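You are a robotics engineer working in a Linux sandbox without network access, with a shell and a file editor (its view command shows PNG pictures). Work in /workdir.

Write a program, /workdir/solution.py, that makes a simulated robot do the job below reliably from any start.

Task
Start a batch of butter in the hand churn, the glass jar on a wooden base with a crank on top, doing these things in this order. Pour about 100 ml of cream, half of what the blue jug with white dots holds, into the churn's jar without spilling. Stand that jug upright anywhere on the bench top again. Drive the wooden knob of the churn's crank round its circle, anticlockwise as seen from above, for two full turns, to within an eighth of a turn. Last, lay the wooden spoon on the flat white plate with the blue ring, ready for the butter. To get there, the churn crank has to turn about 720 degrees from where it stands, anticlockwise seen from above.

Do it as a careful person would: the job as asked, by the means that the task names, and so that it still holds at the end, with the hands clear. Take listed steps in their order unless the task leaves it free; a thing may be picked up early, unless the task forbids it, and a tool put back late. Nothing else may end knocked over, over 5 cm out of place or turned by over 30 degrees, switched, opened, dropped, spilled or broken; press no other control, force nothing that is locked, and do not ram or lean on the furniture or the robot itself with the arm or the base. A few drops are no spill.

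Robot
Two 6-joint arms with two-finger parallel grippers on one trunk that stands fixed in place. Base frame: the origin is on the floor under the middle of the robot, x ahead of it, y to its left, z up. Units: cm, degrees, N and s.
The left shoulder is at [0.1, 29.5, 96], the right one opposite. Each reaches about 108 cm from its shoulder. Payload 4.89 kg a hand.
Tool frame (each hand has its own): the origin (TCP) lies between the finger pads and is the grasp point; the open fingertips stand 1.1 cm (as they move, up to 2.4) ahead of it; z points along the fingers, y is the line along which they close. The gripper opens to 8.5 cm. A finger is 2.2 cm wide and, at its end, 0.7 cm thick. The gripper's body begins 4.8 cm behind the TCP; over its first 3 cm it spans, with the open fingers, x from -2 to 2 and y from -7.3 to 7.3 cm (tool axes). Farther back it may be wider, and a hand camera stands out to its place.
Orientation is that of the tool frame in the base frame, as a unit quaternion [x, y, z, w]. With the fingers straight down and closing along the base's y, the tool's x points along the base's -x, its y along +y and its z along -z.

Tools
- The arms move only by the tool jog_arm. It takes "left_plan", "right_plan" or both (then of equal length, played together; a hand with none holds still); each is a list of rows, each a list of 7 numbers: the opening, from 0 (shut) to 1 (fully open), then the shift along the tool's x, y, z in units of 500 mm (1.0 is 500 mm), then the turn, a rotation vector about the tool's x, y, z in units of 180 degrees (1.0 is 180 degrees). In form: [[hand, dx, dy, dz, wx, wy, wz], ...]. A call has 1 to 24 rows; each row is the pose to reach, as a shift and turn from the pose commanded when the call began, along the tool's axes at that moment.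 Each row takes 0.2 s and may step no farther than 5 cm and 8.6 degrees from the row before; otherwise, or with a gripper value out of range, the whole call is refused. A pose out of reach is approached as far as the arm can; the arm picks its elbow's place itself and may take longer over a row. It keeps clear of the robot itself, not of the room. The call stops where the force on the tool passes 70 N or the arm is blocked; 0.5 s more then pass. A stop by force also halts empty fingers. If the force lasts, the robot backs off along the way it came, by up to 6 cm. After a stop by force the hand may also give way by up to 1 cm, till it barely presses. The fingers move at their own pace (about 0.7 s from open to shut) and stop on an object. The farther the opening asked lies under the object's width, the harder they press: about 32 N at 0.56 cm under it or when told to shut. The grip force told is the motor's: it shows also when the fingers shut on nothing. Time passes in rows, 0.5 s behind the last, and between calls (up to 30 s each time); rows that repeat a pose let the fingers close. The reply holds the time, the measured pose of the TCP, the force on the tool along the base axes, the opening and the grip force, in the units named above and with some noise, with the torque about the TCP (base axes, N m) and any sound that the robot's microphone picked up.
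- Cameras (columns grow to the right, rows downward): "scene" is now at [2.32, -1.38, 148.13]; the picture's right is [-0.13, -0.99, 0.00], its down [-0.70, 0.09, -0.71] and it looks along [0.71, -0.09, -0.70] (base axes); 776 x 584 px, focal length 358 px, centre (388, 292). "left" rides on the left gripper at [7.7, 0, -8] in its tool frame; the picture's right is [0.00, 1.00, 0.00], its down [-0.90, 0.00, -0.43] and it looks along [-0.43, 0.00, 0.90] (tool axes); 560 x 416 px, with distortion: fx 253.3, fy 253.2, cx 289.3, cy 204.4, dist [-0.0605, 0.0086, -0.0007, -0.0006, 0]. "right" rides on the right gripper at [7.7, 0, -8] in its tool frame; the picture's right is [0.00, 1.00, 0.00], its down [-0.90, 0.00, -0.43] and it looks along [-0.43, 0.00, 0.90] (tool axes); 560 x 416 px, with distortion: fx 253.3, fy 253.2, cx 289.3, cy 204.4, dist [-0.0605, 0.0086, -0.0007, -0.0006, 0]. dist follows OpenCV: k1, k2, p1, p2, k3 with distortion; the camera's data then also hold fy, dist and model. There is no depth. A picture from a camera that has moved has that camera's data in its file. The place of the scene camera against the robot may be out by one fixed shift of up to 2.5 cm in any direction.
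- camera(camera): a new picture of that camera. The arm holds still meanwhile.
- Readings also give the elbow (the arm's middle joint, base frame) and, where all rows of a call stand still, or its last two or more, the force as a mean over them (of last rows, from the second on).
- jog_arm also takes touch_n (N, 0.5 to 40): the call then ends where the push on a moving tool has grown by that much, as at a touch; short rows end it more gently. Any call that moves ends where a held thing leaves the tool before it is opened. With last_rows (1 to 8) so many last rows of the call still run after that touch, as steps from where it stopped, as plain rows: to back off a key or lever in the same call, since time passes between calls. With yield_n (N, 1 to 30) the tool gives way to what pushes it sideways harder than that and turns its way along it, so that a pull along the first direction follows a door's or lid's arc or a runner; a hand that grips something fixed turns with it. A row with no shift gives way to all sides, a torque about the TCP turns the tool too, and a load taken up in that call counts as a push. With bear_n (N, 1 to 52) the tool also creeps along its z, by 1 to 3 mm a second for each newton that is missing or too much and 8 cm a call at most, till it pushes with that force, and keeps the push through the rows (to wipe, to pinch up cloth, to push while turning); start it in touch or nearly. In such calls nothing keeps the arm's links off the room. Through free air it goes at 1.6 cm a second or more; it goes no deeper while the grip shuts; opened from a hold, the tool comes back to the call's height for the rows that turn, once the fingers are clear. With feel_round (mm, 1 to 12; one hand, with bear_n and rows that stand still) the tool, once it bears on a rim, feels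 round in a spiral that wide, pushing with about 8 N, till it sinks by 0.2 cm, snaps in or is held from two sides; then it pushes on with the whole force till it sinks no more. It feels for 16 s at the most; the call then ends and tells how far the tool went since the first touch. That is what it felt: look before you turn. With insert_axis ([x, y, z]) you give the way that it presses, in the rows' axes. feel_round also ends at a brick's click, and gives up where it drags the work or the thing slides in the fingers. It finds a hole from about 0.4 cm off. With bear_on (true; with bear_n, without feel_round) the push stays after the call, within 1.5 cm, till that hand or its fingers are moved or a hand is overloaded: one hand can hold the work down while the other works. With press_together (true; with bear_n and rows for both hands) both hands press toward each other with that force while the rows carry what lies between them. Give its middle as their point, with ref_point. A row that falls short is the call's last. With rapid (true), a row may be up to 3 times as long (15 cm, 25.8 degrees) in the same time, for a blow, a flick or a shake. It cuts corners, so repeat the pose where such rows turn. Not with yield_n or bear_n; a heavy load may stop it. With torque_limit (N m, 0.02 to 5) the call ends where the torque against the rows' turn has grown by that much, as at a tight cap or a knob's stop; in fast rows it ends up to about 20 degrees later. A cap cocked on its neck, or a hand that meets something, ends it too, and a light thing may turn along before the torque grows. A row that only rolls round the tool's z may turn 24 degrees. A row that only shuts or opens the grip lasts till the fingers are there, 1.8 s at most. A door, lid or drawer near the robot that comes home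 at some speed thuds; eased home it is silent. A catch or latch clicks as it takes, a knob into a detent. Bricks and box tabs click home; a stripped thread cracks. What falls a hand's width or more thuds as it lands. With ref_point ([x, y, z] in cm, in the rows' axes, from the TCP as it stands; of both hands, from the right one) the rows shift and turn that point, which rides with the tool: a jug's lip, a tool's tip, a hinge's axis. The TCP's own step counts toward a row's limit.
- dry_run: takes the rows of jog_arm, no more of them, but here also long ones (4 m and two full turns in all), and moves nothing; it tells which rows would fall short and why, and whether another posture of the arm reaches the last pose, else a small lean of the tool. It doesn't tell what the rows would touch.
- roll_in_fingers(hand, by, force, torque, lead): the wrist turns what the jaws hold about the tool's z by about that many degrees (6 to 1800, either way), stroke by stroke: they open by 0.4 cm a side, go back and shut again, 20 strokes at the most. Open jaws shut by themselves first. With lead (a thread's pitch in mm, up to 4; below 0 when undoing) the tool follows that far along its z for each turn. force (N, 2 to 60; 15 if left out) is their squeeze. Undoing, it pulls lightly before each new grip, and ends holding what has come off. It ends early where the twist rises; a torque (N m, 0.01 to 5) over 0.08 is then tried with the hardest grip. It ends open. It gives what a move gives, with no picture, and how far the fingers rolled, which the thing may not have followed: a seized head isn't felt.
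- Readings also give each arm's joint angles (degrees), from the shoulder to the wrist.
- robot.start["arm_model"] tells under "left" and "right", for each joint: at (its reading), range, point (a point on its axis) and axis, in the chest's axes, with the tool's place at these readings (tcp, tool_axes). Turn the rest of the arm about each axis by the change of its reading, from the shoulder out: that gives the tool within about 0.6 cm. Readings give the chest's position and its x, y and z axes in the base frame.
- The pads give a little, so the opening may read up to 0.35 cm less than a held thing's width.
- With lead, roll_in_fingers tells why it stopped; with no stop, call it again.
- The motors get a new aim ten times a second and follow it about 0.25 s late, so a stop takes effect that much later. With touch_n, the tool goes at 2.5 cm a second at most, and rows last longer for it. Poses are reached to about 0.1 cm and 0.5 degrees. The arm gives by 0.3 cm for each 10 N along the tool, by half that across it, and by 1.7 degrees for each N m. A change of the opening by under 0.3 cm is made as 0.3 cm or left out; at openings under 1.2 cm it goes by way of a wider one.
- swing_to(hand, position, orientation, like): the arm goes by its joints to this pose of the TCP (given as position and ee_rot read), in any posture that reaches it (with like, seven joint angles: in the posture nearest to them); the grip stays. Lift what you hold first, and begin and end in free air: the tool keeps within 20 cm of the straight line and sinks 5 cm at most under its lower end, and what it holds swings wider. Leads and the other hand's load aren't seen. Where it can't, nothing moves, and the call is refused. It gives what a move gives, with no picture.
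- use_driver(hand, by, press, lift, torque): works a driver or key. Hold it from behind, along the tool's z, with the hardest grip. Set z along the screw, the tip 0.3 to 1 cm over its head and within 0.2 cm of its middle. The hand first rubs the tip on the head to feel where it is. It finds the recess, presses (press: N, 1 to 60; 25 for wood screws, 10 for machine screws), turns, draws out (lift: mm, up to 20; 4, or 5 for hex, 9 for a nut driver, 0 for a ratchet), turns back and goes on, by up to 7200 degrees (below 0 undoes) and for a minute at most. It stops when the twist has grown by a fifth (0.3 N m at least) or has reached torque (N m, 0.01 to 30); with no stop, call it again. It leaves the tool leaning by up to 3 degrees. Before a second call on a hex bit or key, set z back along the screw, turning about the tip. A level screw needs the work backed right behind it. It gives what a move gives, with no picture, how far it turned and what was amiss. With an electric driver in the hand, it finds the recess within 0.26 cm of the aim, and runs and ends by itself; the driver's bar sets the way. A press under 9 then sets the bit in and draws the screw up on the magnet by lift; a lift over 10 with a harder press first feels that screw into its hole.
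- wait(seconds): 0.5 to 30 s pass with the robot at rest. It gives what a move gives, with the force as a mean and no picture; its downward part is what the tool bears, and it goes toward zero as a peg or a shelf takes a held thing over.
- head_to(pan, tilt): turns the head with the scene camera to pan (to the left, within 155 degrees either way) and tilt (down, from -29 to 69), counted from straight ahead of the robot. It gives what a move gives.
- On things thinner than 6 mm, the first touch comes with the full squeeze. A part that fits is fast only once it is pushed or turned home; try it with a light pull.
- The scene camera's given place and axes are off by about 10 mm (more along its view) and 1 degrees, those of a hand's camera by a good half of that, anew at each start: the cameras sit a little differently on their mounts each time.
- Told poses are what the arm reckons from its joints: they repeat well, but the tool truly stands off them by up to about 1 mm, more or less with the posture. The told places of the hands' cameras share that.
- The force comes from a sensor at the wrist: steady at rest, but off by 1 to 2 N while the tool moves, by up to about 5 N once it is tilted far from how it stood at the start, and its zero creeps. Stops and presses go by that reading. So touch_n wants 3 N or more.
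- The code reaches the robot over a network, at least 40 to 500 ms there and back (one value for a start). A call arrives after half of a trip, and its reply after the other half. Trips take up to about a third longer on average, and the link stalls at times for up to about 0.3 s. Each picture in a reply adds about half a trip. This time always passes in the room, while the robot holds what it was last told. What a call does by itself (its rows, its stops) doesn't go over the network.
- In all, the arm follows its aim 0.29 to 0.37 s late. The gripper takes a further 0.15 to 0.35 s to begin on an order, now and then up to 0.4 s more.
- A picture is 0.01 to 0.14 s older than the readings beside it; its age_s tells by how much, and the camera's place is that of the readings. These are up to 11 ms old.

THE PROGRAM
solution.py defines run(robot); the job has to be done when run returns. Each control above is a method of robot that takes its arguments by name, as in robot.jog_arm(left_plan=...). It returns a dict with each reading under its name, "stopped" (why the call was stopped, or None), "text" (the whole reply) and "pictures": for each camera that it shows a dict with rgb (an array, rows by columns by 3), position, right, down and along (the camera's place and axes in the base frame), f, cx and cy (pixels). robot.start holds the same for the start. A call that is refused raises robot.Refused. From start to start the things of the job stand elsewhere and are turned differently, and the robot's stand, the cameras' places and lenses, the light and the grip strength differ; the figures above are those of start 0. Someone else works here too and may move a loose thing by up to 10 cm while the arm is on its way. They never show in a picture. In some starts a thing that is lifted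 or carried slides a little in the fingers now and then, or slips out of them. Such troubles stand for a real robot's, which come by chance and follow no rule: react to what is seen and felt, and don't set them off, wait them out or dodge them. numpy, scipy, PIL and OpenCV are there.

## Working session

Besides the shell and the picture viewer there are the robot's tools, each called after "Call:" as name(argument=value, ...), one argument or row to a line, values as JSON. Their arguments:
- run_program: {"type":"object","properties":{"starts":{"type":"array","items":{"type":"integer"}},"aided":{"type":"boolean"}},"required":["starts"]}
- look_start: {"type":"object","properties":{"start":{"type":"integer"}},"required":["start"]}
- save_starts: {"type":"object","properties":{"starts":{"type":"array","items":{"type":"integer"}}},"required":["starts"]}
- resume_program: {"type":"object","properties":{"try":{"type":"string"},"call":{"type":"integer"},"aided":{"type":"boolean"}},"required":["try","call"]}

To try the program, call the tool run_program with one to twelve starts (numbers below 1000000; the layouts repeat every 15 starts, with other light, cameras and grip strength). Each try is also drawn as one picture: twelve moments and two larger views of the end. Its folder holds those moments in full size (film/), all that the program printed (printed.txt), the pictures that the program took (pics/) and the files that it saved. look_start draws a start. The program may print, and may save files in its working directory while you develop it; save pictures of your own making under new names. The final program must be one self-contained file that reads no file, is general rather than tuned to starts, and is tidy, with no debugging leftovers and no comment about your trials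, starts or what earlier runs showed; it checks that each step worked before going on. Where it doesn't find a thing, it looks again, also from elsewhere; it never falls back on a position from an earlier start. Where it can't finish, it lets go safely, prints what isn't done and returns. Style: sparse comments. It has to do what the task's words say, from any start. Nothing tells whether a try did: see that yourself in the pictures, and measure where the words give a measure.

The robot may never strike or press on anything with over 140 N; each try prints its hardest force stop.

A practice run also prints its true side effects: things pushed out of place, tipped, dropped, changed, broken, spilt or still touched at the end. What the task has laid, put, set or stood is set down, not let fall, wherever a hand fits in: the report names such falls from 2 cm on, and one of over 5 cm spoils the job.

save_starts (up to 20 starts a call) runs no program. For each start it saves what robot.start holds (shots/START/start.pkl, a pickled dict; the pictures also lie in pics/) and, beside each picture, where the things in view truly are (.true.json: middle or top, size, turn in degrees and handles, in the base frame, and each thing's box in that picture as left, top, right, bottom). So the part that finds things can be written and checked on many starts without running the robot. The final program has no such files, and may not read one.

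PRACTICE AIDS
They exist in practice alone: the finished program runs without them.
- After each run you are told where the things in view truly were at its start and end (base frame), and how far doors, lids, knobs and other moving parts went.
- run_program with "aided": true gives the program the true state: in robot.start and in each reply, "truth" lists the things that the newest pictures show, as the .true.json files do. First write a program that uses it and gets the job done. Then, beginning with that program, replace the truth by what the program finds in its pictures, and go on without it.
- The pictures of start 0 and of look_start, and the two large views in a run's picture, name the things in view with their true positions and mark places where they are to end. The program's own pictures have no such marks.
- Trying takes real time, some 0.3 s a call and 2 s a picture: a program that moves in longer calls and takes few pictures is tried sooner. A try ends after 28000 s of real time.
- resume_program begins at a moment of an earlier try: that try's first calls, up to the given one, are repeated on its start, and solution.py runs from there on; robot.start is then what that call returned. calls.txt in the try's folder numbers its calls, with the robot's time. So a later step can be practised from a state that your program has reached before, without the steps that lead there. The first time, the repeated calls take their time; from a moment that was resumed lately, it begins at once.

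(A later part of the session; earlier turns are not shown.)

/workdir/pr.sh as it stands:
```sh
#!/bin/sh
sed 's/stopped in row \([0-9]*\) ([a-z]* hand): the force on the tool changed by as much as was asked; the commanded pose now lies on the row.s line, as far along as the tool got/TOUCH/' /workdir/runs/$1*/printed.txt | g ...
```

Call:
run_program(
  starts=[2],
  aided=true,
)

```text
start 2: the program ran to its end; ended at 119 s after 62 calls; force stops 0; side effects: none; picture: runs/012_start2/film.png
truly, at the start (base frame, cm): coffee bean jug middle [57.9, 25.7, 84.5], turned 86.0 degrees; churn jar middle [93.0, 10.0, 89.3], turned -90.0 degrees; dairy bench top [84.0, -32.0, 80.0], turned -90.0 degrees; churn crank middle [93.0, 6.9, 98.8], turned to 0.0 degrees (shut 0.0, open 360.0); butter spoon middle [61.9, 8.3, 80.4], turned 39.0 degrees; plate middle [79.0, -24.8, 81.2], turned 154.0 degrees
truly, at the end (base frame, cm): coffee bean jug middle [58.8, 22.8, 84.5], turned 100.0 degrees; churn jar middle [93.0, 10.0, 89.3], turned -90.0 degrees; dairy bench top [84.0, -32.0, 80.0], turned -90.0 degrees; churn crank middle [93.0, 6.9, 98.8], turned to 0.0 degrees (shut 0.0, open 360.0); butter spoon middle [61.9, 8.3, 80.4], turned 39.0 degrees; plate middle [79.0, -24.8, 81.2], turned 154.0 degrees
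truly, parts that move: churn crank turns from 0 (shut) to 360 (open) degrees: 0 at the start, 0 to 0 on the way, 0 at the end; separator crank turns from 0 (shut) to 360 (open) degrees: 0 at the start, 0 to 0 on the way, 0 at the end; separator cock turns from 0 (shut) to 90 (open) degrees: 0 at the start, 0 to 0 on the way, 0 at the end; second dairy drawer slides from 0 (shut) to 374 (open) mm: -0 at the start, -0 to -0 on the way, -0 at the end; first dairy drawer slides from 0 (shut) to 374 (open) mm: -0 at the start, -0 to -0 on the way, -0 at the end
2635565e-10 ERR [-0.63 -0.15] -154.0 z 80.0 tilt 0
  see churn [0.48] [92.99  9.96 79.99] -1.233734919254123 ERR [-0.01 -0.04] 88.8 z 81.8 tilt 0
  crank -89.05726514740414 0.95 TRUE now 0.0
time 7.0
  see jug [0.31] [57.73 23.28 80.02] -1.2124835947544974 ERR [0.01 0.17] -87.2 z 80.0 tilt 0
  level score 0.64
  level 5.914304839386245 156.30400000000003 ERR [0.01 0.17] -2.0 z 80.0 tilt 0
  see jug [0.42] [57.7  23.2  80.03] -1.5019627362630819 ERR [-0.02  0.09] -87.5 z 80.0 tilt 0
  see jug [0.48] [57.48 23.08 80.11] -0.6883527067485644 ERR [-0.24 -0.02] -86.7 z 80.0 tilt 0
  gripped 7.16 [-0.18 -0.6   2.37] (60.0, array([-1.72,  0.  , -2.58]), 54.0) (62.29299442123445, array([-1.5 , -0.05, -3.04]), 54.0) 0.6555555555555556 TRUE rim [-1.94 -0.14 -2.54] tilt 0 handle 56
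  hold 7.16 (56.442661175202694, array([-2.06,  0.  , -2.72]), 54.0) 0.6 TRUE rim [-1.95 -0.12 -2.52] tilt 0 handle 56
  hold 7.16 (54.14386541036826, array([-2.27,  0.01, -2.21]), 54.0) 0.6222222222222222 TRUE rim [-1.96 -0.12 -2.56] tilt 0 handle 56
  SHORT left 30.4 stopped in row 9 (left hand): the force on the tool changed by as much as was asked; the commanded pose now lies on the row's line, as far along as the tool got [57.4  22.99 85.84] [57.31 22.98 84.4 ] 0.3804245911800236 [-0.2 -0.7 -0.6]
  stood stopped in row 9 (left hand): the force on the tool changed by as much as was asked; the commanded pose now lies on the row's line, as far along as the tool got [ 0.09  0.01 -0.06] [-0.2 -0.7 -0.6]
WEIGHT 2.76 [0.08, -0.54, -1.0] [0.36, -0.63, 1.76]
WEIGHT 2.77 [0.38, -0.7, -0.89] [0.36, -0.49, 1.88]
WEIGHT 2.86 [0.26, -0.71, -0.87] [0.22, -0.69, 1.99]
  see jug [0.39] [57.69 23.05 80.03] -0.5814138027588633 ERR [0.03 0.15] -87.6 z 80.0 tilt 0
  see jug [0.49] [57.49 22.93 80.11] -1.9590656873364762 ERR [-0.17  0.03] -89.0 z 80.0 tilt 0
  gripped 7.16 [ 0.5  -0.72  4.01] (60.0, array([-1.72,  0.  , -2.58]), 54.0) (58.48936434842583, array([-1.6 , -0.03, -2.68]), 54.0) 0.5666666666666667 TRUE rim [-1.78 -0.11 -2.46] tilt 0 handle 57
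  hold 7.16 (60.650709411207025, array([-1.78,  0.01, -2.52]), 54.0) 0.6333333333333333 TRUE rim [-1.76 -0.15 -2.45] tilt 0 handle 57
  pour (-30, -70, array([89.99, 12.96, 98.3 ])) 47.06632324533162 74
  SHORT left 113.9 stopped in row 7 (left hand): the held thing left the tool; the commanded pose is now the measured one [62.95 22.02 93.31] [71.11 20.86 98.82] 37.74074541291744 [-0.1 -0.7  1.2]
Stopped: the jug slipped out of the fingers. Not done: weigh.
```

```bash
cd /workdir; ./pr.sh 012 | grep -E 'WEIGHT|level|pour|SHORT|Stopped'
```

```text
  level score 0.64
  level 5.914304839386245 156.30400000000003 ERR [0.01 0.17] -2.0 z 80.0 tilt 0
WEIGHT 2.76 [0.08, -0.54, -1.0] [0.36, -0.63, 1.76]
WEIGHT 2.77 [0.38, -0.7, -0.89] [0.36, -0.49, 1.88]
WEIGHT 2.86 [0.26, -0.71, -0.87] [0.22, -0.69, 1.99]
  pour (-30, -70, array([89.99, 12.96, 98.3 ])) 47.06632324533162 74
  SHORT left 113.9 stopped in row 7 (left hand): the held thing left the tool; the commanded pose is now the measured one [62.95 22.02 93.31] [71.11 20.86 98.82] 37.74074541291744 [-0.1 -0.7  1.2]
Stopped: the jug slipped out of the fingers. Not done: weigh.
```

```bash
cd /workdir && ls && cat build.sh && wc -l *.py && cat job.py
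```

```text
arm.py
base.py
build.sh
cal.py
cam.py
dev.py
ex1.py
ex2.py
ex3.py
ex4.py
job.py
kin1.py
mont.py
mounts.pkl
pics
plans.py
pour.py
pr.sh
rep.py
res.pkl
runs
see.py
shots
solution.py
spy.py
start0
t.py
t2.py
v
world.py
#!/bin/sh
cd /workdir
if [ "$1" = final ]; then cat base.py cam.py world.py see.py arm.py pour.py plans.py job.py | grep -v '#DBG' > solution.py
else cat base.py cam.py world.py see.py arm.py pour.py plans.py job.py spy.py $1 > solution.py; fi
python -c "import solution"
   174 arm.py
   100 base.py
    53 cal.py
   140 cam.py
    50 dev.py
    33 ex1.py
    34 ex2.py
    31 ex3.py
    22 ex4.py
   461 job.py
    20 kin1.py
    12 mont.py
    94 plans.py
   144 pour.py
     8 rep.py
   186 see.py
  1428 solution.py
    41 spy.py
     4 t.py
    11 t2.py
    66 world.py
  3112 total


BENCH_Z = 80.0
SURE = {"churn": 0.25, "jug": 0.15, "plate": 0.15, "spoon": 0.4}
WANTED_ML, TURNS = 100.0, 2
LAG = 7.5


class Job:
    def __init__(self, robot):
        self.robot = robot
        self.left, self.right = self.arms = Arm(robot, "left"), Arm(robot, "right")
        self.room = None
        self.hold = None

    # Finding things

    def calibrate(self, arm):
        view, best = View(self.robot.start["pictures"][arm.side]), 0.5
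        for _ in range(3):
            mount, share = find_mount(view, arm.p, arm.R, arm.width)
            if share > best:
                arm.mount, best = mount, share
            if share > 0.75:
                break
            arm.opening = 1.0
            arm.shift([-3, np.sign(arm.shoulder[1]) * 5, 0])
            view = arm.look()
        print('mount', arm.mount, best)  #DBG
        return view.place(arm.mount)

    def scene(self):
        return View(self.robot.camera(camera="scene")["pictures"]["scene"])

    def wide_views(self):
        """Ever other views of the whole bench, from in front of it."""
        for y, azimuth, pan in ((45, -25, 0), (25, 0, 20), (38, -5, -20)):
            for arm in self.arms:
                s = np.sign(arm.shoulder[1])
                station = np.array([42, s * y, 128, s * azimuth, 75.0])
                arm.go(self.room, station) if self.room else arm.move(station)
            self.robot.head_to(pan=pan, tilt=45)
            yield [arm.look() for arm in self.arms] + [self.scene()]

    def best_of(self, name, views):
        allowed = np.ones(GRID.shape[:2], bool)
        last = None
        if self.room:
            x = self.room.local(GRID)[..., 0]
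            allowed, last = (x > EDGE_X - 4) & (x < WALL_X - 3), self.room.loose.get(name, [None])[0]
        found = [locate(name, view, BENCH_Z, allowed, last) for view in views]
        # The head's camera, the last of three, is the least exact.
        sure, at, angle = found[int(np.argmax([f[0] * w for f, w in zip(found, (1, 1, 0.5))]))]
        print('  see', name, np.round([f[0] for f in found], 2), at, angle, TRUTH(name, at, angle))  #DBG
        return (at, angle) if sure > SURE[name] else None

    def note(self, name, *views):
        """Take down where these views show a loose thing; tell whether they do."""
        found = self.best_of(name, views)
        if found:
            at, angle = found
            if name == "jug":
                angle = self.room.loose["jug"][1] if "jug" in self.room.loose else handle_of(views[0], at)
            self.room.loose[name] = np.r_[at[:2], BENCH_Z], angle
        return bool(found)

    def search(self, name):
        if not any(self.note(name, *views) for views in self.wide_views()):
            raise Failed(f"the {name} is nowhere to be seen")

    def close_views(self, arm, target, elevation, distance, count=3):
        """Views of target from ever other sides."""
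        for station in islice(arm.viewpoints(self.room, target, elevation, distance), count):
            if arm.go(self.room, station):
                yield arm.look()

    def inspect(self, arm, name, height, elevation, distance):
        """Look closely at a loose thing, wherever it now is, and return that view."""
        for _ in range(4):
            target = self.room.loose[name][0] + height * UP
            view = next((v for v in self.close_views(arm, target, elevation, distance) if self.note(name, v)), None)
            if view is None:
                self.search(name)
            elif np.linalg.norm((self.room.loose[name][0] - target)[:2]) < 4:
                return view
        raise Failed(f"no close view of the {name} was to be had")

    def survey(self):
        views = [self.calibrate(arm) for arm in self.arms] + [View(self.robot.start["pictures"]["scene"])]
        for views in chain([views], self.wide_views()):
            found = self.best_of("churn", views)
            if found:
                break
        else:
            raise Failed("the churn is nowhere to be seen")
        self.room = Room(np.r_[found[0][:2], BENCH_Z], found[1])
        for name in ("jug", "spoon", "plate"):
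            if not self.note(name, *views):
                self.search(name)
        self.park(self.right)
        self.measure_churn()

    def measure_churn(self):
        room = self.room
        for view in self.close_views(self.left, room.foot + 15 * UP, 42, 36, 4):
            found = self.best_of("churn", [view])
            if found:
                room.foot, room.axes = np.r_[found[0][:2], BENCH_Z], turn(UP, found[1])
                if self.read_crank(view):
                    return
        raise Failed("the churn and its crank could not be made out")

    def read_crank(self, view):
        angle, share = crank_of(view, self.room)
        print('  crank', angle, share, TRUTH('crank', None, angle))  #DBG
        if share > 0.55:
            self.room.crank = angle
        return share > 0.55

    def park(self, arm):
        s = np.sign(arm.shoulder[1])
        return arm.go(self.room, np.array([38, s * 46, 125, -s * 15, 80.0]))

    # The cream

    def gauge(self):
        """The ml in the jug, which must stand upright on the bench."""
        for elevation in (66, 60, 72):
            view = self.inspect(self.left, "jug", 7.5, elevation, 23)
            at = self.room.loose["jug"][0]
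            self.room.loose["jug"] = at, handle_of(view, at)
            level = level_of(view, at)
            print('  level', level, level and volume(level), TRUTH('jug', *self.room.loose["jug"]))  #DBG
            if level:
                return volume(level)
        return None

    def reach_for_jug(self, station):
        """Bring the open fingers round the jug, looking on the way; None if it isn't where it was."""
        arm, room = self.left, self.room
        planned = room.loose["jug"][0]
        if not arm.go(room, station + 12 * way_in(station)):
            return None
        for back in (6, 0):
            if not self.note("jug", arm.look()) or np.linalg.norm(room.loose["jug"][0] - planned) > 1.2:
                return None
            station = grasp_at(room.loose["jug"][0], *station[3:])
            if not arm.move(station + back * way_in(station), step=1.0, touch_n=7):
                return None
        return station

    def take_jug(self, steepest):
        arm, room = self.left, self.room
        for _ in range(5):
            station = plan_jug(arm, room, steepest)
            if station is None:
                raise Failed("the jug stands where it cannot be gripped for pouring")
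            reached = self.reach_for_jug(station)
            if reached is not None:
                arm.grip(0)
                self.hold = hold_of(reached, *room.loose["jug"])
                self.seen, share = slip_of(arm.look(), arm.p, arm.R, self.hold)
                print('  gripped', arm.width, arm.force, self.hold, self.seen, share, TRUTH('hold', arm, self.hold))  #DBG
                self.first_hold = self.hold
                if self.has_jug() and share > 0.3:
                    arm.load = jug_load(self.hold)
                    if arm.shift(1.5 * UP, step=0.6) and arm.shift(2 * UP, step=1) and self.has_jug():
                        return
                if self.has_jug() and len(arm.load):
                    self.stand_jug()
                self.let_go_of_jug()
            else:
                self.back_off(station)
            if not self.gauge():
                raise Failed("the jug was lost")
        raise Failed("the jug would not stay in the fingers")

    def has_jug(self):
        return abs(self.left.width - 2 * JUG_R) < 0.9

    def back_off(self, station):
        arm = self.left
        rise = BENCH_Z + JUG_H + 8 - arm.p[2]
        if rise > 0:
            arm.move(arm.station() + rise * way_in(station) / way_in(station)[2], step=2)

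    def let_go_of_jug(self):
        arm = self.left
        arm.grip(1)
        self.hold, arm.load = None, arm.load[:0]
        self.back_off(arm.station())

    def check_hold(self):
        """Follow what the jug has slid in the fingers; tell whether that is worth a new plan."""
        arm = self.left
        if not self.has_jug():
            self.hold, arm.load = None, arm.load[:0]
            raise Failed("the jug slipped out of the fingers")
        (pitch, rim, _), share = slip_of(arm.look(), arm.p, arm.R, self.seen)
        hold = self.first_hold[0] + pitch - self.seen[0], self.first_hold[1] + rim - self.seen[1], self.hold[2]
        print('  hold', arm.width, hold, share, TRUTH('hold', arm, hold))  #DBG
        if share < 9 or (abs(hold[0] - self.hold[0]) < 2.5 and np.linalg.norm(hold[1] - self.hold[1]) < 0.35):
            return False
        self.hold, arm.load = hold, jug_load(hold)
        return True

    def carry_jug(self, station):
        return self.left.go(self.room, station, ("jug",), step=2.2, swing=5.0)

    def tip_jug(self, onset, steepest):
        arm = self.left
        self.check_hold()
        for _ in range(4):
            plan = plan_pour(arm, self.room, self.hold, steepest)[1]
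            if plan is None:
                return
            print('  pour', plan, onset, steepest)  #DBG
            above = pour_path(self.hold, *plan, np.zeros(1))[0][0]
            arrived = self.carry_jug(np.r_[above, plan[1], self.hold[0]])
            if not self.check_hold() and arrived:
                break
        else:
            return
        ready = max(onset - 12, 4)
        lead = ready * paced(ready / 4)[0] / (ready / 4)
        flow = np.linspace(ready, steepest, 13)[1:]
        rest = np.r_[flow, np.full(7, steepest), steepest - np.cumsum([4, 7, 7, 7, 7])]
        if arm.play(*pour_path(self.hold, *plan, lead)):
            arm.play(*pour_path(self.hold, *plan, np.maximum(rest, 0)))
        arm.look()  #DBG
        for _ in range(2):
            tilt = np.degrees(np.arccos(np.clip((arm.R @ under(0, self.hold[0]).T)[2, 2], -1, 1)))
            if arm.play(*pour_path(self.hold, *plan, tilt - 5 * paced(tilt / 5)[0])):
                break

    def stand_jug(self):
        """Set the jug down where it stood, or else near there, by touch."""
        arm, room = self.left, self.room
        self.check_hold()
        at, handle = room.loose["jug"]
        for spot, station in islice(stands(arm, room, self.hold, at, handle - self.hold[2]), 4):
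            if not self.carry_jug(station + [0, 0, 3, 0, 0]):
                self.check_hold()
                continue
            if self.check_hold():
                station = stand_at(self.hold, spot, station[3])
                arm.move(station + [0, 0, 2.5, 0, 0], step=1, swing=3)
            arm.move(station + [0, 0, 1.2, 0, 0], step=0.6, touch_n=5) and arm.move(station - [0, 0, 1.5, 0, 0], step=0.25, touch_n=5)
            print('  stood', arm.stopped, arm.p - station[:3], arm.force)  #DBG
            if arm.stopped and arm.p[2] < station[2] + 0.7:
                room.loose["jug"] = spot, station[3] + self.hold[2]
                return
            arm.shift(3 * UP, step=1)
        raise Failed("no place was found to stand the jug on")

    def pour_cream(self):
        full = left = self.gauge()
        if not full:
            raise Failed("no cream shows in the jug")
        keep = full - (WANTED_ML + full / 2) / 2
        lag = LAG
        for _ in range(4):
            steepest = tilt_for(keep) + lag
            self.take_jug(steepest)
            self.tip_jug(tilt_for(left), steepest)
            self.stand_jug()
            self.let_go_of_jug()
            # The film on the jug's wall has to drain before the level shows.
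            self.robot.wait(seconds=12)
            before, left = left, self.gauge()
            if not left:
                raise Failed("the cream left in the jug could not be gauged")
            print(f"{full - left:.0f} ml of {full:.0f} ml poured")
            print('  lag', steepest - tilt_for(left))  #DBG
            if left < keep + 12:
                return
            if before - left > 5:
                lag = min(steepest - tilt_for(left), lag + 6)
        raise Failed("too little cream was poured")

    # The crank

    def find_knob(self):
        for view in self.close_views(self.left, self.room.foot + 26 * UP, 22, 30, 4):
            if self.read_crank(view):
                return
        raise Failed("the crank's knob could not be made out")

    def take_knob(self):
        """Grip the knob; return the station, or None."""
        arm, room = self.left, self.room
        station = plan_crank(arm, room)
        if station is None:
            raise Failed("the crank's circle is out of reach")
        planned = room.crank
        if not arm.go(room, station + 11 * straight_back(station)) or not self.read_crank(arm.look()):
            return None
        station = crank_path(station, planned, np.array([room.crank]))[0]
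        if arm.move(station + 4 * straight_back(station), step=2) and arm.move(station, step=1, touch_n=7):
            arm.grip(0)
            print('  knob', arm.width, arm.force, arm.p - station[:3])  #DBG
            if 1.6 < arm.width < 3.4:
                return station
        self.let_go_of_knob()
        return None

    def let_go_of_knob(self):
        arm = self.left
        arm.grip(1)
        arm.move(arm.station() + 8 * straight_back(arm.station()), step=2)

    def drive(self, station, degrees):
        """Carry the gripped knob round, giving way to what pulls across its path; return how far it went."""
        arm, start = self.left, self.room.crank
        base, hub, done = (arm.p, arm.R), station[:3] - CRANK_R * heading(start), 0.0
        station = np.r_[arm.p, station[3:]]
        legs = int(np.ceil(abs(degrees) / 91))
        leg, give = degrees / legs, np.zeros(5)
        for k in range(legs):
            s = paced(abs(leg) / 9)[0]
            share = s / s[-1]
            rows = crank_path(station, start, start + (k + share) * leg) + np.outer(share, give)
            station, (P, R) = station + give, poses(rows)
            ok = arm.play(P, R, base)
            base = P[-1], R[-1]
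            done += wrap(bearing(arm.p - hub) - start - done)
            print('  leg', round(done), arm.width, arm.force, arm.p - P[-1], give[:3], TRUTH('crank', None, start + done))  #DBG
            if not ok or arm.width < 1.4:
                break
            radial = heading(start + done)
            give[:3] = np.clip(0.015 * (arm.force @ radial * radial + arm.force[2] * UP), -0.4, 0.4)
        return done

    def turn_crank(self):
        room = self.room
        self.find_knob()
        start, done = room.crank, 0.0
        for _ in range(6):
            station = self.take_knob()
            done += wrap(room.crank - start - done)
            if station is not None:
                done += self.drive(station, 360 * TURNS - done)
                room.crank = start + done
                self.let_go_of_knob()
            self.find_knob()
            done += wrap(room.crank - start - done)
            print(f"crank turned by {done:.0f} degrees")
            if abs(done - 360 * TURNS) < 20:
                return
        raise Failed("the crank did not go round far enough")

    # The spoon

    def take_spoon(self, arm, along, pinch):
        """Pinch the spoon's handle and lift it; return the pinch, or None."""
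        room = self.room
        planned = room.loose["spoon"]
        arm.opening = SPOON_GAP / 8.5
        if not arm.go(room, pinch + [0, 0, 12, 0, 0]):
            return None
        for height in (4.0, 1.0):
            if not self.note("spoon", arm.look()):
                return None
            at, angle = room.loose["spoon"]
            if np.linalg.norm(at - planned[0]) > 1.5 or abs(wrap(angle - planned[1])) > 8:
                return None
            aimed = pinch_at(arm, at + along * heading(angle), pinch[3] + wrap(angle - planned[1]), pinch[4])
            if not arm.move(aimed + [0, 0, height + 0.8 * on_plate(room), 0, 0], step=2.5 if height > 2 else 1, **({} if height > 2 else {"touch_n": 6})):
                return None
        arm.move(aimed - [0, 0, 1, 0, 0], step=0.2, touch_n=4)
        print('  touch', arm.stopped, arm.p - aimed[:3], arm.force)  #DBG
        if not arm.stopped:
            return None
        arm.shift(0.3 * UP)
        pinch = arm.station()
        arm.grip(0)
        print('  pinched', arm.width, arm.force)  #DBG
        if 0.5 < arm.width < 1.7:
            arm.load = spoon_load(pinch, at, angle)
            if arm.shift((CARRY - (pinch[2] - aimed[2])) * UP, step=1) and arm.width > 0.5:
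                return pinch
        return None

    def put_spoon(self, arm, pinch):
        """Lay the held spoon across the middle of the plate, by touch."""
        room = self.room
        for _ in range(4):
            plate = room.loose["plate"][0]
            station = plan_lay(arm, room, pinch, plate + PLATE_H * UP)[1]
            if station is None or not arm.go(room, station + [0, 0, CARRY - PLATE_H, 0, 0], ("spoon", "plate"), step=3, swing=6):
                return
            seen = self.note("plate", arm.look())
            if not seen and not self.note("plate", self.scene()):
                return
            if np.linalg.norm(room.loose["plate"][0] - plate) < (1.2 if seen else 5):
                break
        arm.move(station - [0, 0, 2.4, 0, 0], step=0.25, touch_n=3.5)
        print('  laid', arm.stopped, arm.p - station[:3], arm.force)  #DBG
        arm.grip(SPOON_GAP / 8.5)
        room.loose["spoon"] = plate, room.loose["spoon"][1] + station[3] - pinch[3]

    def free_spoon(self, arm):
        """Leave the spoon, putting it down first if it is still held."""
        if len(arm.load) and 0.5 < arm.width < 1.7:
            arm.shift((BENCH_Z + 1 - arm.p[2]) * UP, step=0.4, touch_n=4)
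        if arm.opening < SPOON_GAP / 8.5:
            arm.grip(SPOON_GAP / 8.5)
        arm.load = arm.load[:0]
        arm.shift(max(BENCH_Z + 12 - arm.p[2], 1) * UP, step=2.5)

    def lay_spoon(self):
        room, arm = self.room, self.left
        for attempt in range(7):
            view = self.inspect(arm, "spoon", 0.5, 62, 36)
            for name in ("plate", "jug"):
                self.note(name, view)
            off = np.linalg.norm(room.loose["spoon"][0] - room.loose["plate"][0])
            print(f"spoon {off:.1f} cm from the middle of the plate")
            if attempt and off < 3.5:
                return
            plan = plan_spoon(self.arms, room, room.loose["plate"][0] + PLATE_H * UP)
            if plan is None:
                raise Failed("the spoon cannot be brought to the plate")
            print('  spoon plan', plan[0].side, plan[1:])  #DBG
            if plan[0] is not arm:
                self.park(arm)
            arm = plan[0]
            pinch = self.take_spoon(*plan)
            if pinch is not None:
                self.put_spoon(arm, pinch)
            self.free_spoon(arm)
        raise Failed("the spoon did not come to lie on the plate")

    def clear_hands(self):
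        if self.hold and self.has_jug():
            try:
                self.stand_jug()
            except Failed:
                self.left.shift(-30 * UP, step=0.4, touch_n=5)
            self.let_go_of_jug()
        for arm in self.arms:
            if len(arm.load):
                self.free_spoon(arm)
            if self.room:
                self.park(arm)


def run(robot):
    robot = SPY(robot)  #DBG
    job = Job(robot)
    steps = [("finding the things", job.survey), ("pouring the cream and standing the jug", job.pour_cream),
             ("turning the crank", job.turn_crank), ("laying the spoon on the plate", job.lay_spoon)]
    steps = PICK(job, steps)  #DBG
    try:
        while steps:
            steps[0][1]()
            steps.pop(0)
            print('time', robot.now)  #DBG
    except (Failed, robot.Refused) as trouble:
        print(f"Stopped: {trouble}. Not done: {'; '.join(name for name, _ in steps)}.")
    job.clear_hands()
```

```bash
cd /workdir && cat base.py cam.py world.py
```

```text
import copy
from itertools import chain, islice

import numpy as np
import cv2
from scipy.spatial.transform import Rotation as Rot

UP = np.array([0.0, 0.0, 1.0])


def unit(v):
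    v = np.asarray(v, float)
    return v / np.linalg.norm(v, axis=-1, keepdims=True)


def heading(deg):
    a = np.radians(deg)
    return np.stack([np.cos(a), np.sin(a), 0.0 * a], -1)


def bearing(v):
    return np.degrees(np.arctan2(v[..., 1], v[..., 0]))


def wrap(deg):
    return (deg + 180) % 360 - 180


def turn(axis, deg):
    return Rot.from_rotvec(unit(axis) * np.radians(deg)[..., None]).as_matrix()


def lathe(z, r, count=36):
    """Points on a round, upright body with radius r at height z."""
    ring = heading(np.arange(count) * 360 / count)
    return (np.reshape(r, (-1, 1, 1)) * ring + np.reshape(z, (-1, 1, 1)) * UP).reshape(-1, 3)


def under(azimuth, pitch):
    """Tool axes for fingers that point along azimuth and pitch degrees down, with the camera below."""
    h, a = heading(azimuth), np.radians(pitch)[..., None]
    x, z = -h * np.sin(a) - UP * np.cos(a), h * np.cos(a) - UP * np.sin(a)
    return np.stack([x, np.cross(z, x), z], -1)


class Chain:
    """Closed-form kinematics of one arm. The right arm is the left one mirrored."""

    JOINTS = [0, 1, 3, 4, 5, 6]

    def __init__(self, model, chest):
        point = np.array(model["point"], float)[self.JOINTS]
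        axis = unit(np.array(model["axis"], float)[self.JOINTS])
        self.range = np.array(model["range"], float)[self.JOINTS]
        self.mirror = np.array([1, np.sign(point[0, 1]), 1])
        self.base = (point[0] + chest) * self.mirror

        def across(v):
            return np.linalg.norm(v - axis[1] * (v @ axis[1]))

        self.upper, self.fore = across(point[2] - point[1]), across(point[3] - point[2])
        self.side = abs((point[4] - point[0]) @ axis[1])
        self.drop = abs((model["tcp"] - point[4]) @ axis[4])
        self.hand = abs((model["tcp"] - point[4]) @ axis[5])

    def solve(self, p, R):
        """Joint angles, spare reach in cm, and points along the arm."""
        m = self.mirror
        p, R = np.reshape(p, (-1, 3)) * m, np.reshape(R, (-1, 3, 3)) * np.outer(m, m)
        hub = p - self.hand * R[:, :, 2]
        d = hub - self.base
        far = np.maximum(np.hypot(d[:, 0], d[:, 1]), self.side + 1)
        plane = bearing(d) + np.degrees(np.arcsin(self.side / far))
        out, left = heading(plane), heading(plane + 90)
        xl, yl, zl = np.einsum("ni,nij->jn", left, R)
        q5 = np.arccos(np.clip(-zl, -1, 1))
        q6 = np.arctan2(-xl, yl)
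        a = np.arctan2(-np.sum(out * R[:, :, 2], 1), -R[:, 2, 2])
        link = out * np.cos(a)[:, None] - UP * np.sin(a)[:, None]
        knee = hub - self.drop * link
        u, w = np.sum((knee - self.base) * out, 1), knee[:, 2] - self.base[2]
        span = np.hypot(u, w)
        q3 = np.arccos(np.clip((span ** 2 - self.upper ** 2 - self.fore ** 2) / (2 * self.upper * self.fore), -1, 1))
        q2 = np.arctan2(u, w) - np.arctan2(self.fore * np.sin(q3), self.upper + self.fore * np.cos(q3))
        q = np.degrees(np.c_[-np.radians(plane), q2, q3, q2 + q3 - a, q5, q6])
        middle = self.range.mean(1)
        q = wrap(q - middle) + middle
        elbow = self.base + self.upper * (out * np.sin(q2)[:, None] + UP * np.cos(q2)[:, None])
        inner = knee + self.side * left
        points = [hub - 2 * R[:, :, 2], hub + 2 * link, knee - 2 * link, knee + 6 * left]
        points += [inner + (elbow - inner) * t for t in (0, 0.2, 0.4, 0.6)]
        return q, self.upper + self.fore - span, np.stack(points, 1) * m

    def ease(self, p, R):
        """Per pose, how far it is from the reach, a joint's stop or a wrist singularity, in about cm."""
        q, spare, points = self.solve(p, R)
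        stop = np.minimum(q - self.range[:, 0], self.range[:, 1] - q)
        stop[:, 2] = self.range[2, 1] - q[:, 2]
        bend = 90 - np.abs(q[:, 4] - 90)
        return np.minimum(spare - 0.3, np.minimum(stop.min(1) - 2, bend - 12) / 4), q, points


class View:
    """A picture with its camera; mount is the camera's offset in its own axes (cm, degrees)."""

    def __init__(self, pic, mount=np.zeros(6)):
        self.rgb = cv2.GaussianBlur(np.asarray(pic["rgb"])[:, :, :3].astype(np.float32), (0, 0), 0.7)
        self.told = np.array(pic["position"], float), np.array([pic["right"], pic["down"], pic["along"]], float)
        self.K = np.array([[pic["f"], 0, pic["cx"]], [0, pic.get("fy", pic["f"]), pic["cy"]], [0, 0, 1.0]])
        self.dist = np.array(pic.get("dist", np.zeros(5)), float)
        self.place(mount)
        self.charts = {}
        log = np.log(self.rgb + 12)
        self.light = log.mean(2)
        self.red = log[:, :, 0] - log[:, :, 2]
        tint = self.red - np.median(self.red[self.light > np.median(self.light)])
        self.wood, self.blue = np.clip((tint - 0.15) / 0.3, 0, 1), np.clip((-tint - 0.3) / 0.3, 0, 1)

    def place(self, mount):
        c, R = self.told
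        self.c, self.R = c + mount[:3] @ R, Rot.from_rotvec(np.radians(mount[3:])).as_matrix() @ R
        return self

    def within(self, origin, axes=np.eye(3)):
        """The same view, in the frame of a thing."""
        other = copy.copy(self)
        other.c, other.R = (self.c - origin) @ axes, self.R @ axes
        return other

    def project(self, P):
        X = (np.asarray(P, float) - self.c) @ self.R.T
        z = np.maximum(X[..., 2], 1e-3)
        x, y = X[..., 0] / z, X[..., 1] / z
        k1, k2, p1, p2, k3 = self.dist
        r2 = np.minimum(x * x + y * y, 3.0)
        g = 1 + r2 * (k1 + r2 * (k2 + r2 * k3))
        u = x * g + 2 * p1 * x * y + p2 * (r2 + 2 * x * x)
        v = y * g + p1 * (r2 + 2 * y * y) + 2 * p2 * x * y
        return np.stack([self.K[0, 0] * u + self.K[0, 2], self.K[1, 1] * v + self.K[1, 2]], -1)

    def rays(self, uv):
        n = cv2.undistortPoints(np.asarray(uv, float).reshape(-1, 1, 2), self.K, self.dist).reshape(-1, 2)
        return unit(np.c_[n, np.ones(len(n))] @ self.R)

    def onto(self, uv, z):
        d = self.rays(uv)
        return self.c + d * ((z - self.c[2]) / d[:, 2])[:, None]

    def normals(self, P, along, out):
        """Pixels of edge points, and the edge's normals in the picture, on the side of out."""
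        uv = self.project(P)
        n = unit((self.project(P + 0.01 * along) - uv)[..., ::-1] * [1, -1] + 1e-12)
        return uv, n * np.sign(np.sum(n * (self.project(P + 0.01 * out) - uv), -1))[..., None]

    def silhouette(self, points, count):
        """Pixels round the outline of a convex body, and their outward normals."""
        uv = self.project(points)
        hull = uv[cv2.convexHull(uv.astype(np.float32), returnPoints=False)[:, 0]]
        middle = uv.mean(0)
        a = np.arctan2(*(hull - middle).T)
        at = np.arange(count)[:, None] * 2 * np.pi / count + [-0.02, 0, 0.02]
        edge = np.stack([np.interp(at, a, hull[:, k], period=2 * np.pi) for k in (0, 1)], -1)
        return edge[:, 1], unit((edge[:, 2] - edge[:, 0])[:, ::-1] * [-1, 1] + 1e-12)

    def arc(self, z, r, middle, span, count, sign):
        """Pixels and normals of a level arc round the origin; middle 0 is the side near the camera."""
        h = heading(bearing(self.c) + middle + np.linspace(-span, span, count))
        return self.normals(r * h + UP * z, np.cross(UP, h), sign * h)


def sample(image, uv, outside=np.nan):
    flat = np.clip(uv, -9, 5000).astype(np.float32).reshape(-1, 2)
    size = len(flat)
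    flat = np.resize(flat, (size // 1000 + 1, 1000, 2))
    got = cv2.remap(image, flat, None, cv2.INTER_LINEAR, borderMode=cv2.BORDER_CONSTANT, borderValue=(outside,) * 4)
    return got.reshape(-1, *image.shape[2:])[:size].reshape(uv.shape[:-1] + image.shape[2:])


def seek(image, uv, n, reach, least):
    """Along each normal, the offset of the steepest rise of the image, and whether there is one."""
    s = np.arange(-reach - 1.5, reach + 1.6, 0.5)
    line = sample(image, uv[:, None] + n[:, None] * s[:, None])
    rise = np.nan_to_num(line[:, 4:] - line[:, :-4], nan=-1.0)
    s = s[2:-2]
    k = np.argmax(rise[:, 1:-1] * (1 - 0.3 * (s[1:-1] / reach) ** 2), 1) + 1
    a, b, c = (rise[np.arange(len(k)), k + j] for j in (-1, 0, 1))
    shift = np.clip(0.5 * (c - a) / np.maximum(2 * b - a - c, 1e-6), -1, 1)
    return s[k] + 0.5 * shift, b > least


def fit_edges(outline, x, spread, reaches, least):
    """Fit the parameters x, good to about spread, of outline(x): a list of (image, pixels, normals).

    Returns them with the share of the outline that lies on an edge.
    """
    first = x = np.array(x, float)
    for reach in reaches:
        parts = outline(x)
        offset, ok = (np.concatenate(f) for f in zip(*(seek(*part, reach, least) for part in parts)))
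        uv, n = (np.concatenate([part[k] for part in parts]) for k in (1, 2))
        nudged = [np.concatenate([part[1] for part in outline(x + 0.02 * d)]) for d in np.diag(spread)]
        J = np.sum((np.array(nudged) - uv) * n, -1).T / 0.02
        step, scale = np.zeros(len(x)), float(reach)
        for _ in range(10):
            w = ok / (1 + ((offset - J @ step) / scale) ** 2)
            step = np.linalg.solve(J.T * w @ J + 0.25 * np.eye(len(x)), J.T * w @ offset + 0.25 * (first - x) / spread)
            scale = max(0.5, reach / 5, 0.7 * scale)
        x = x + step * spread
    return x, np.mean(ok & (np.abs(offset - J @ step) < max(1.0, reach / 2)))


def segment(a, b, out, count):
    a, b = np.array(a, float), np.array(b, float)
    t = (np.arange(count)[:, None] + 0.5) / count
    return np.stack([a + (b - a) * t, np.tile(unit(b - a), (count, 1)), np.tile(out, (count, 1))])


def finger_edges(width):
    """Edges of the fingers' pads in the tool frame: points, directions, and the way to the brighter side."""
    w = width / 2
    one = np.concatenate([
        segment((1.23, w + 0.06, -0.4), (1.23, w + 0.06, -3.1), (0, 1, 0), 12),
        segment((1.21, w + 0.6, 0.5), (1.21, w + 0.6, -1.8), (0, -1, 0), 10),
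        segment((1.09, w + 0.07, 0.86), (1.09, w + 0.19, 0.86), (0, 0, 1), 4),
        segment((0.61, w - 0.05, 1.04), (-0.69, w - 0.05, 1.04), (0, 0, 1), 8),
        segment((-0.95, w - 0.05, 0.9), (-0.95, w - 0.05, -1.5), (-1, 0, 0), 12)], 1)
    return np.concatenate([one, one * [1, -1, 1]], 1)


def find_mount(view, p, R, width):
    """How a hand's camera sits on its mount, from where it sees the open fingers; and how well they fit."""
    P, along, out = finger_edges(width) @ R.T
    P += p
    uv, n = view.place(np.zeros(6)).normals(P, along, out)
    steps = np.arange(-1.5, 1.51, 0.1)
    shifts = np.stack(np.meshgrid(steps, steps, np.arange(-2.1, 2.11, 0.3)), -1).reshape(-1, 3)
    at = view.project(P - (shifts @ view.R)[:, None])
    score = np.clip(sample(view.light, at + 2 * n, 0) - sample(view.light, at - 2 * n, 0), -0.4, 0.4).mean(1)
    return fit_edges(lambda x: [(view.light, *view.place(x).normals(P, along, out))],
                     np.r_[shifts[score.argmax()], 0, 0, 0], np.array([1, 1, 1, 0.2, 0.2, 0.3]), (5, 2, 2), 0.1)


# Sizes of the things, in cm.
JUG_H, JUG_R, RIM_R, JUG_WALL = 9.0, 3.4, 3.1, 0.27
JAR_R, JAR_TOP = 8.5, 16.8
CRANK_R, KNOB_Z = 8.5, 29.0
PLATE_R, PLATE_H = 11.0, 2.4
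SPOON_L = 26.0

# What is screwed to the bench or belongs to the separator, from the foot of the churn's axis.
RODS = np.array([
    [0, 0, 5, 0, 0, 22, 0.5], [-0.8, 0, 21.4, 11, 0, 21.4, 1.5], [10.5, 0, 0, 10.5, 0, 21.4, 1.7],
    [0, 0, 23, 0, 0, 24.4, 1.8], [-7.5, 10, 0.8, -7.5, -10, 0.8, 1.3], [-7.5, 10, 0.8, 12, 10, 0.8, 1.3],
    [-7.5, -10, 0.8, 12, -10, 0.8, 1.3],
    [-2, 48, 0, -2, 48, 31, 7.5], [-2, 48, 39, -2, 48, 41, 12.5], [-8.5, 44.3, 28.6, -18.7, 40.8, 20.3, 1.3],
    [-7.8, 51.8, 25, -18.7, 55.9, 20.4, 1.5], [-9, 48, 32.3, -13, 52.6, 32.3, 2], [-2, 44, 18, -2, 33, 18, 2],
    [-2, 32.5, 18, -2, 32.5, 5.3, 1], [-2, 32, 5.3, -2, 24.5, 5.3, 1.3], [-8, 40.5, 0, 4, 40.5, 0, 2],
    [10, -38, 0, 14, -38, 58, 3.5], [-6, -37.8, 12, 2, -37.8, 14, 2], [-19, -83, 3, -25, -100, 3, 10]])
DRUMS = np.array([[0, 0, 8.9, JAR_TOP], [-19.7, 40.7, 4.7, 8], [-20, 56.5, 6.5, 13], [2, -37.9, 5.8, 17.5],
                  [5, -38, 8, 2], [3, -81, 20, 32]])
WALL_X, EDGE_X = 18.0, -36.0
EYE = np.array([7.7, 0, -8.0])


def tip(width):
    """How far the fingertips stand ahead of the TCP."""
    return 2.4 - 1.3 * (min(width, 8.5) / 8.5) ** 2.4


def hand_balls(width):
    """The gripper and its camera as balls (x, y, z, radius) in the tool frame."""
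    w = width / 2
    half = [(x, w + 0.6, z + tip(width) - 1.1, 0.75) for x in (-0.55, 0.55) for z in (0.5, -0.5, -1.5)]
    half += [(x, w + 0.6, -3.3, 1.3) for x in (-0.8, 0.8)]
    half += [(0, w + 2.4, -3.8, 1.6), (0, 0.5 * w + 4.3, -5.8, 1.7), (0, 5.8, -7.8, 1.7)]
    balls = half + [(x, -y, z, r) for x, y, z, r in half]
    balls += [(0, 0, -7.8, 3.1), (0, 0, -12, 4.2), (0, 0, -15.5, 4.2), (0, 0, -19, 4.4), (8.6, 0, -9.6, 2.6), (5.2, 0, -11.3, 1.5)]
    return np.array(balls)


def jug_balls(handle):
    """The upright jug as balls, from the middle of its rim."""
    ring = heading(np.arange(0, 360, 30.0))
    balls = [(*(ring[k] * (r - 0.7) + UP * z), 0.8) for r, z in ((RIM_R, -0.6), (3.2, -8.3)) for k in range(12)]
    balls += [(0, 0, z, JUG_R) for z in (-3.2, -4.5, -5.8)]
    loop = ((4.3, -1.4), (5.8, -1.2), (7.2, -1.7), (7.9, -3.0), (7.7, -4.6), (6.6, -5.8), (5.0, -6.4))
    return np.array(balls + [(*(heading(handle) * r + UP * z), 0.8) for r, z in loop])


def gaps(points, radii, rods, drums):
    """Distance of each ball from the nearest rod or standing drum."""
    x = points.reshape(-1, 3)
    a, d = rods[:, :3], rods[:, 3:6] - rods[:, :3]
    dd = np.maximum((d * d).sum(1), 1e-9)
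    along = x @ d.T - (a * d).sum(1)
    t = np.clip(along / dd, 0, 1)
    square = (x * x).sum(1)[:, None] - 2 * x @ a.T + (a * a).sum(1) - 2 * t * along + t * t * dd
    gap = (np.sqrt(np.maximum(square, 0)) - rods[:, 6]).min(1)
    for cx, cy, r, top in drums:
        side, over = np.hypot(x[:, 0] - cx, x[:, 1] - cy) - r, x[:, 2] - top
        gap = np.minimum(gap, np.hypot(np.maximum(side, 0), np.maximum(over, 0)) + np.minimum(np.maximum(side, over), 0))
    return gap.reshape(points.shape[:-1]) - radii


def carried(balls, p, R):
    return np.einsum("nij,kj->nki", R, balls[:, :3]) + p[:, None]
```

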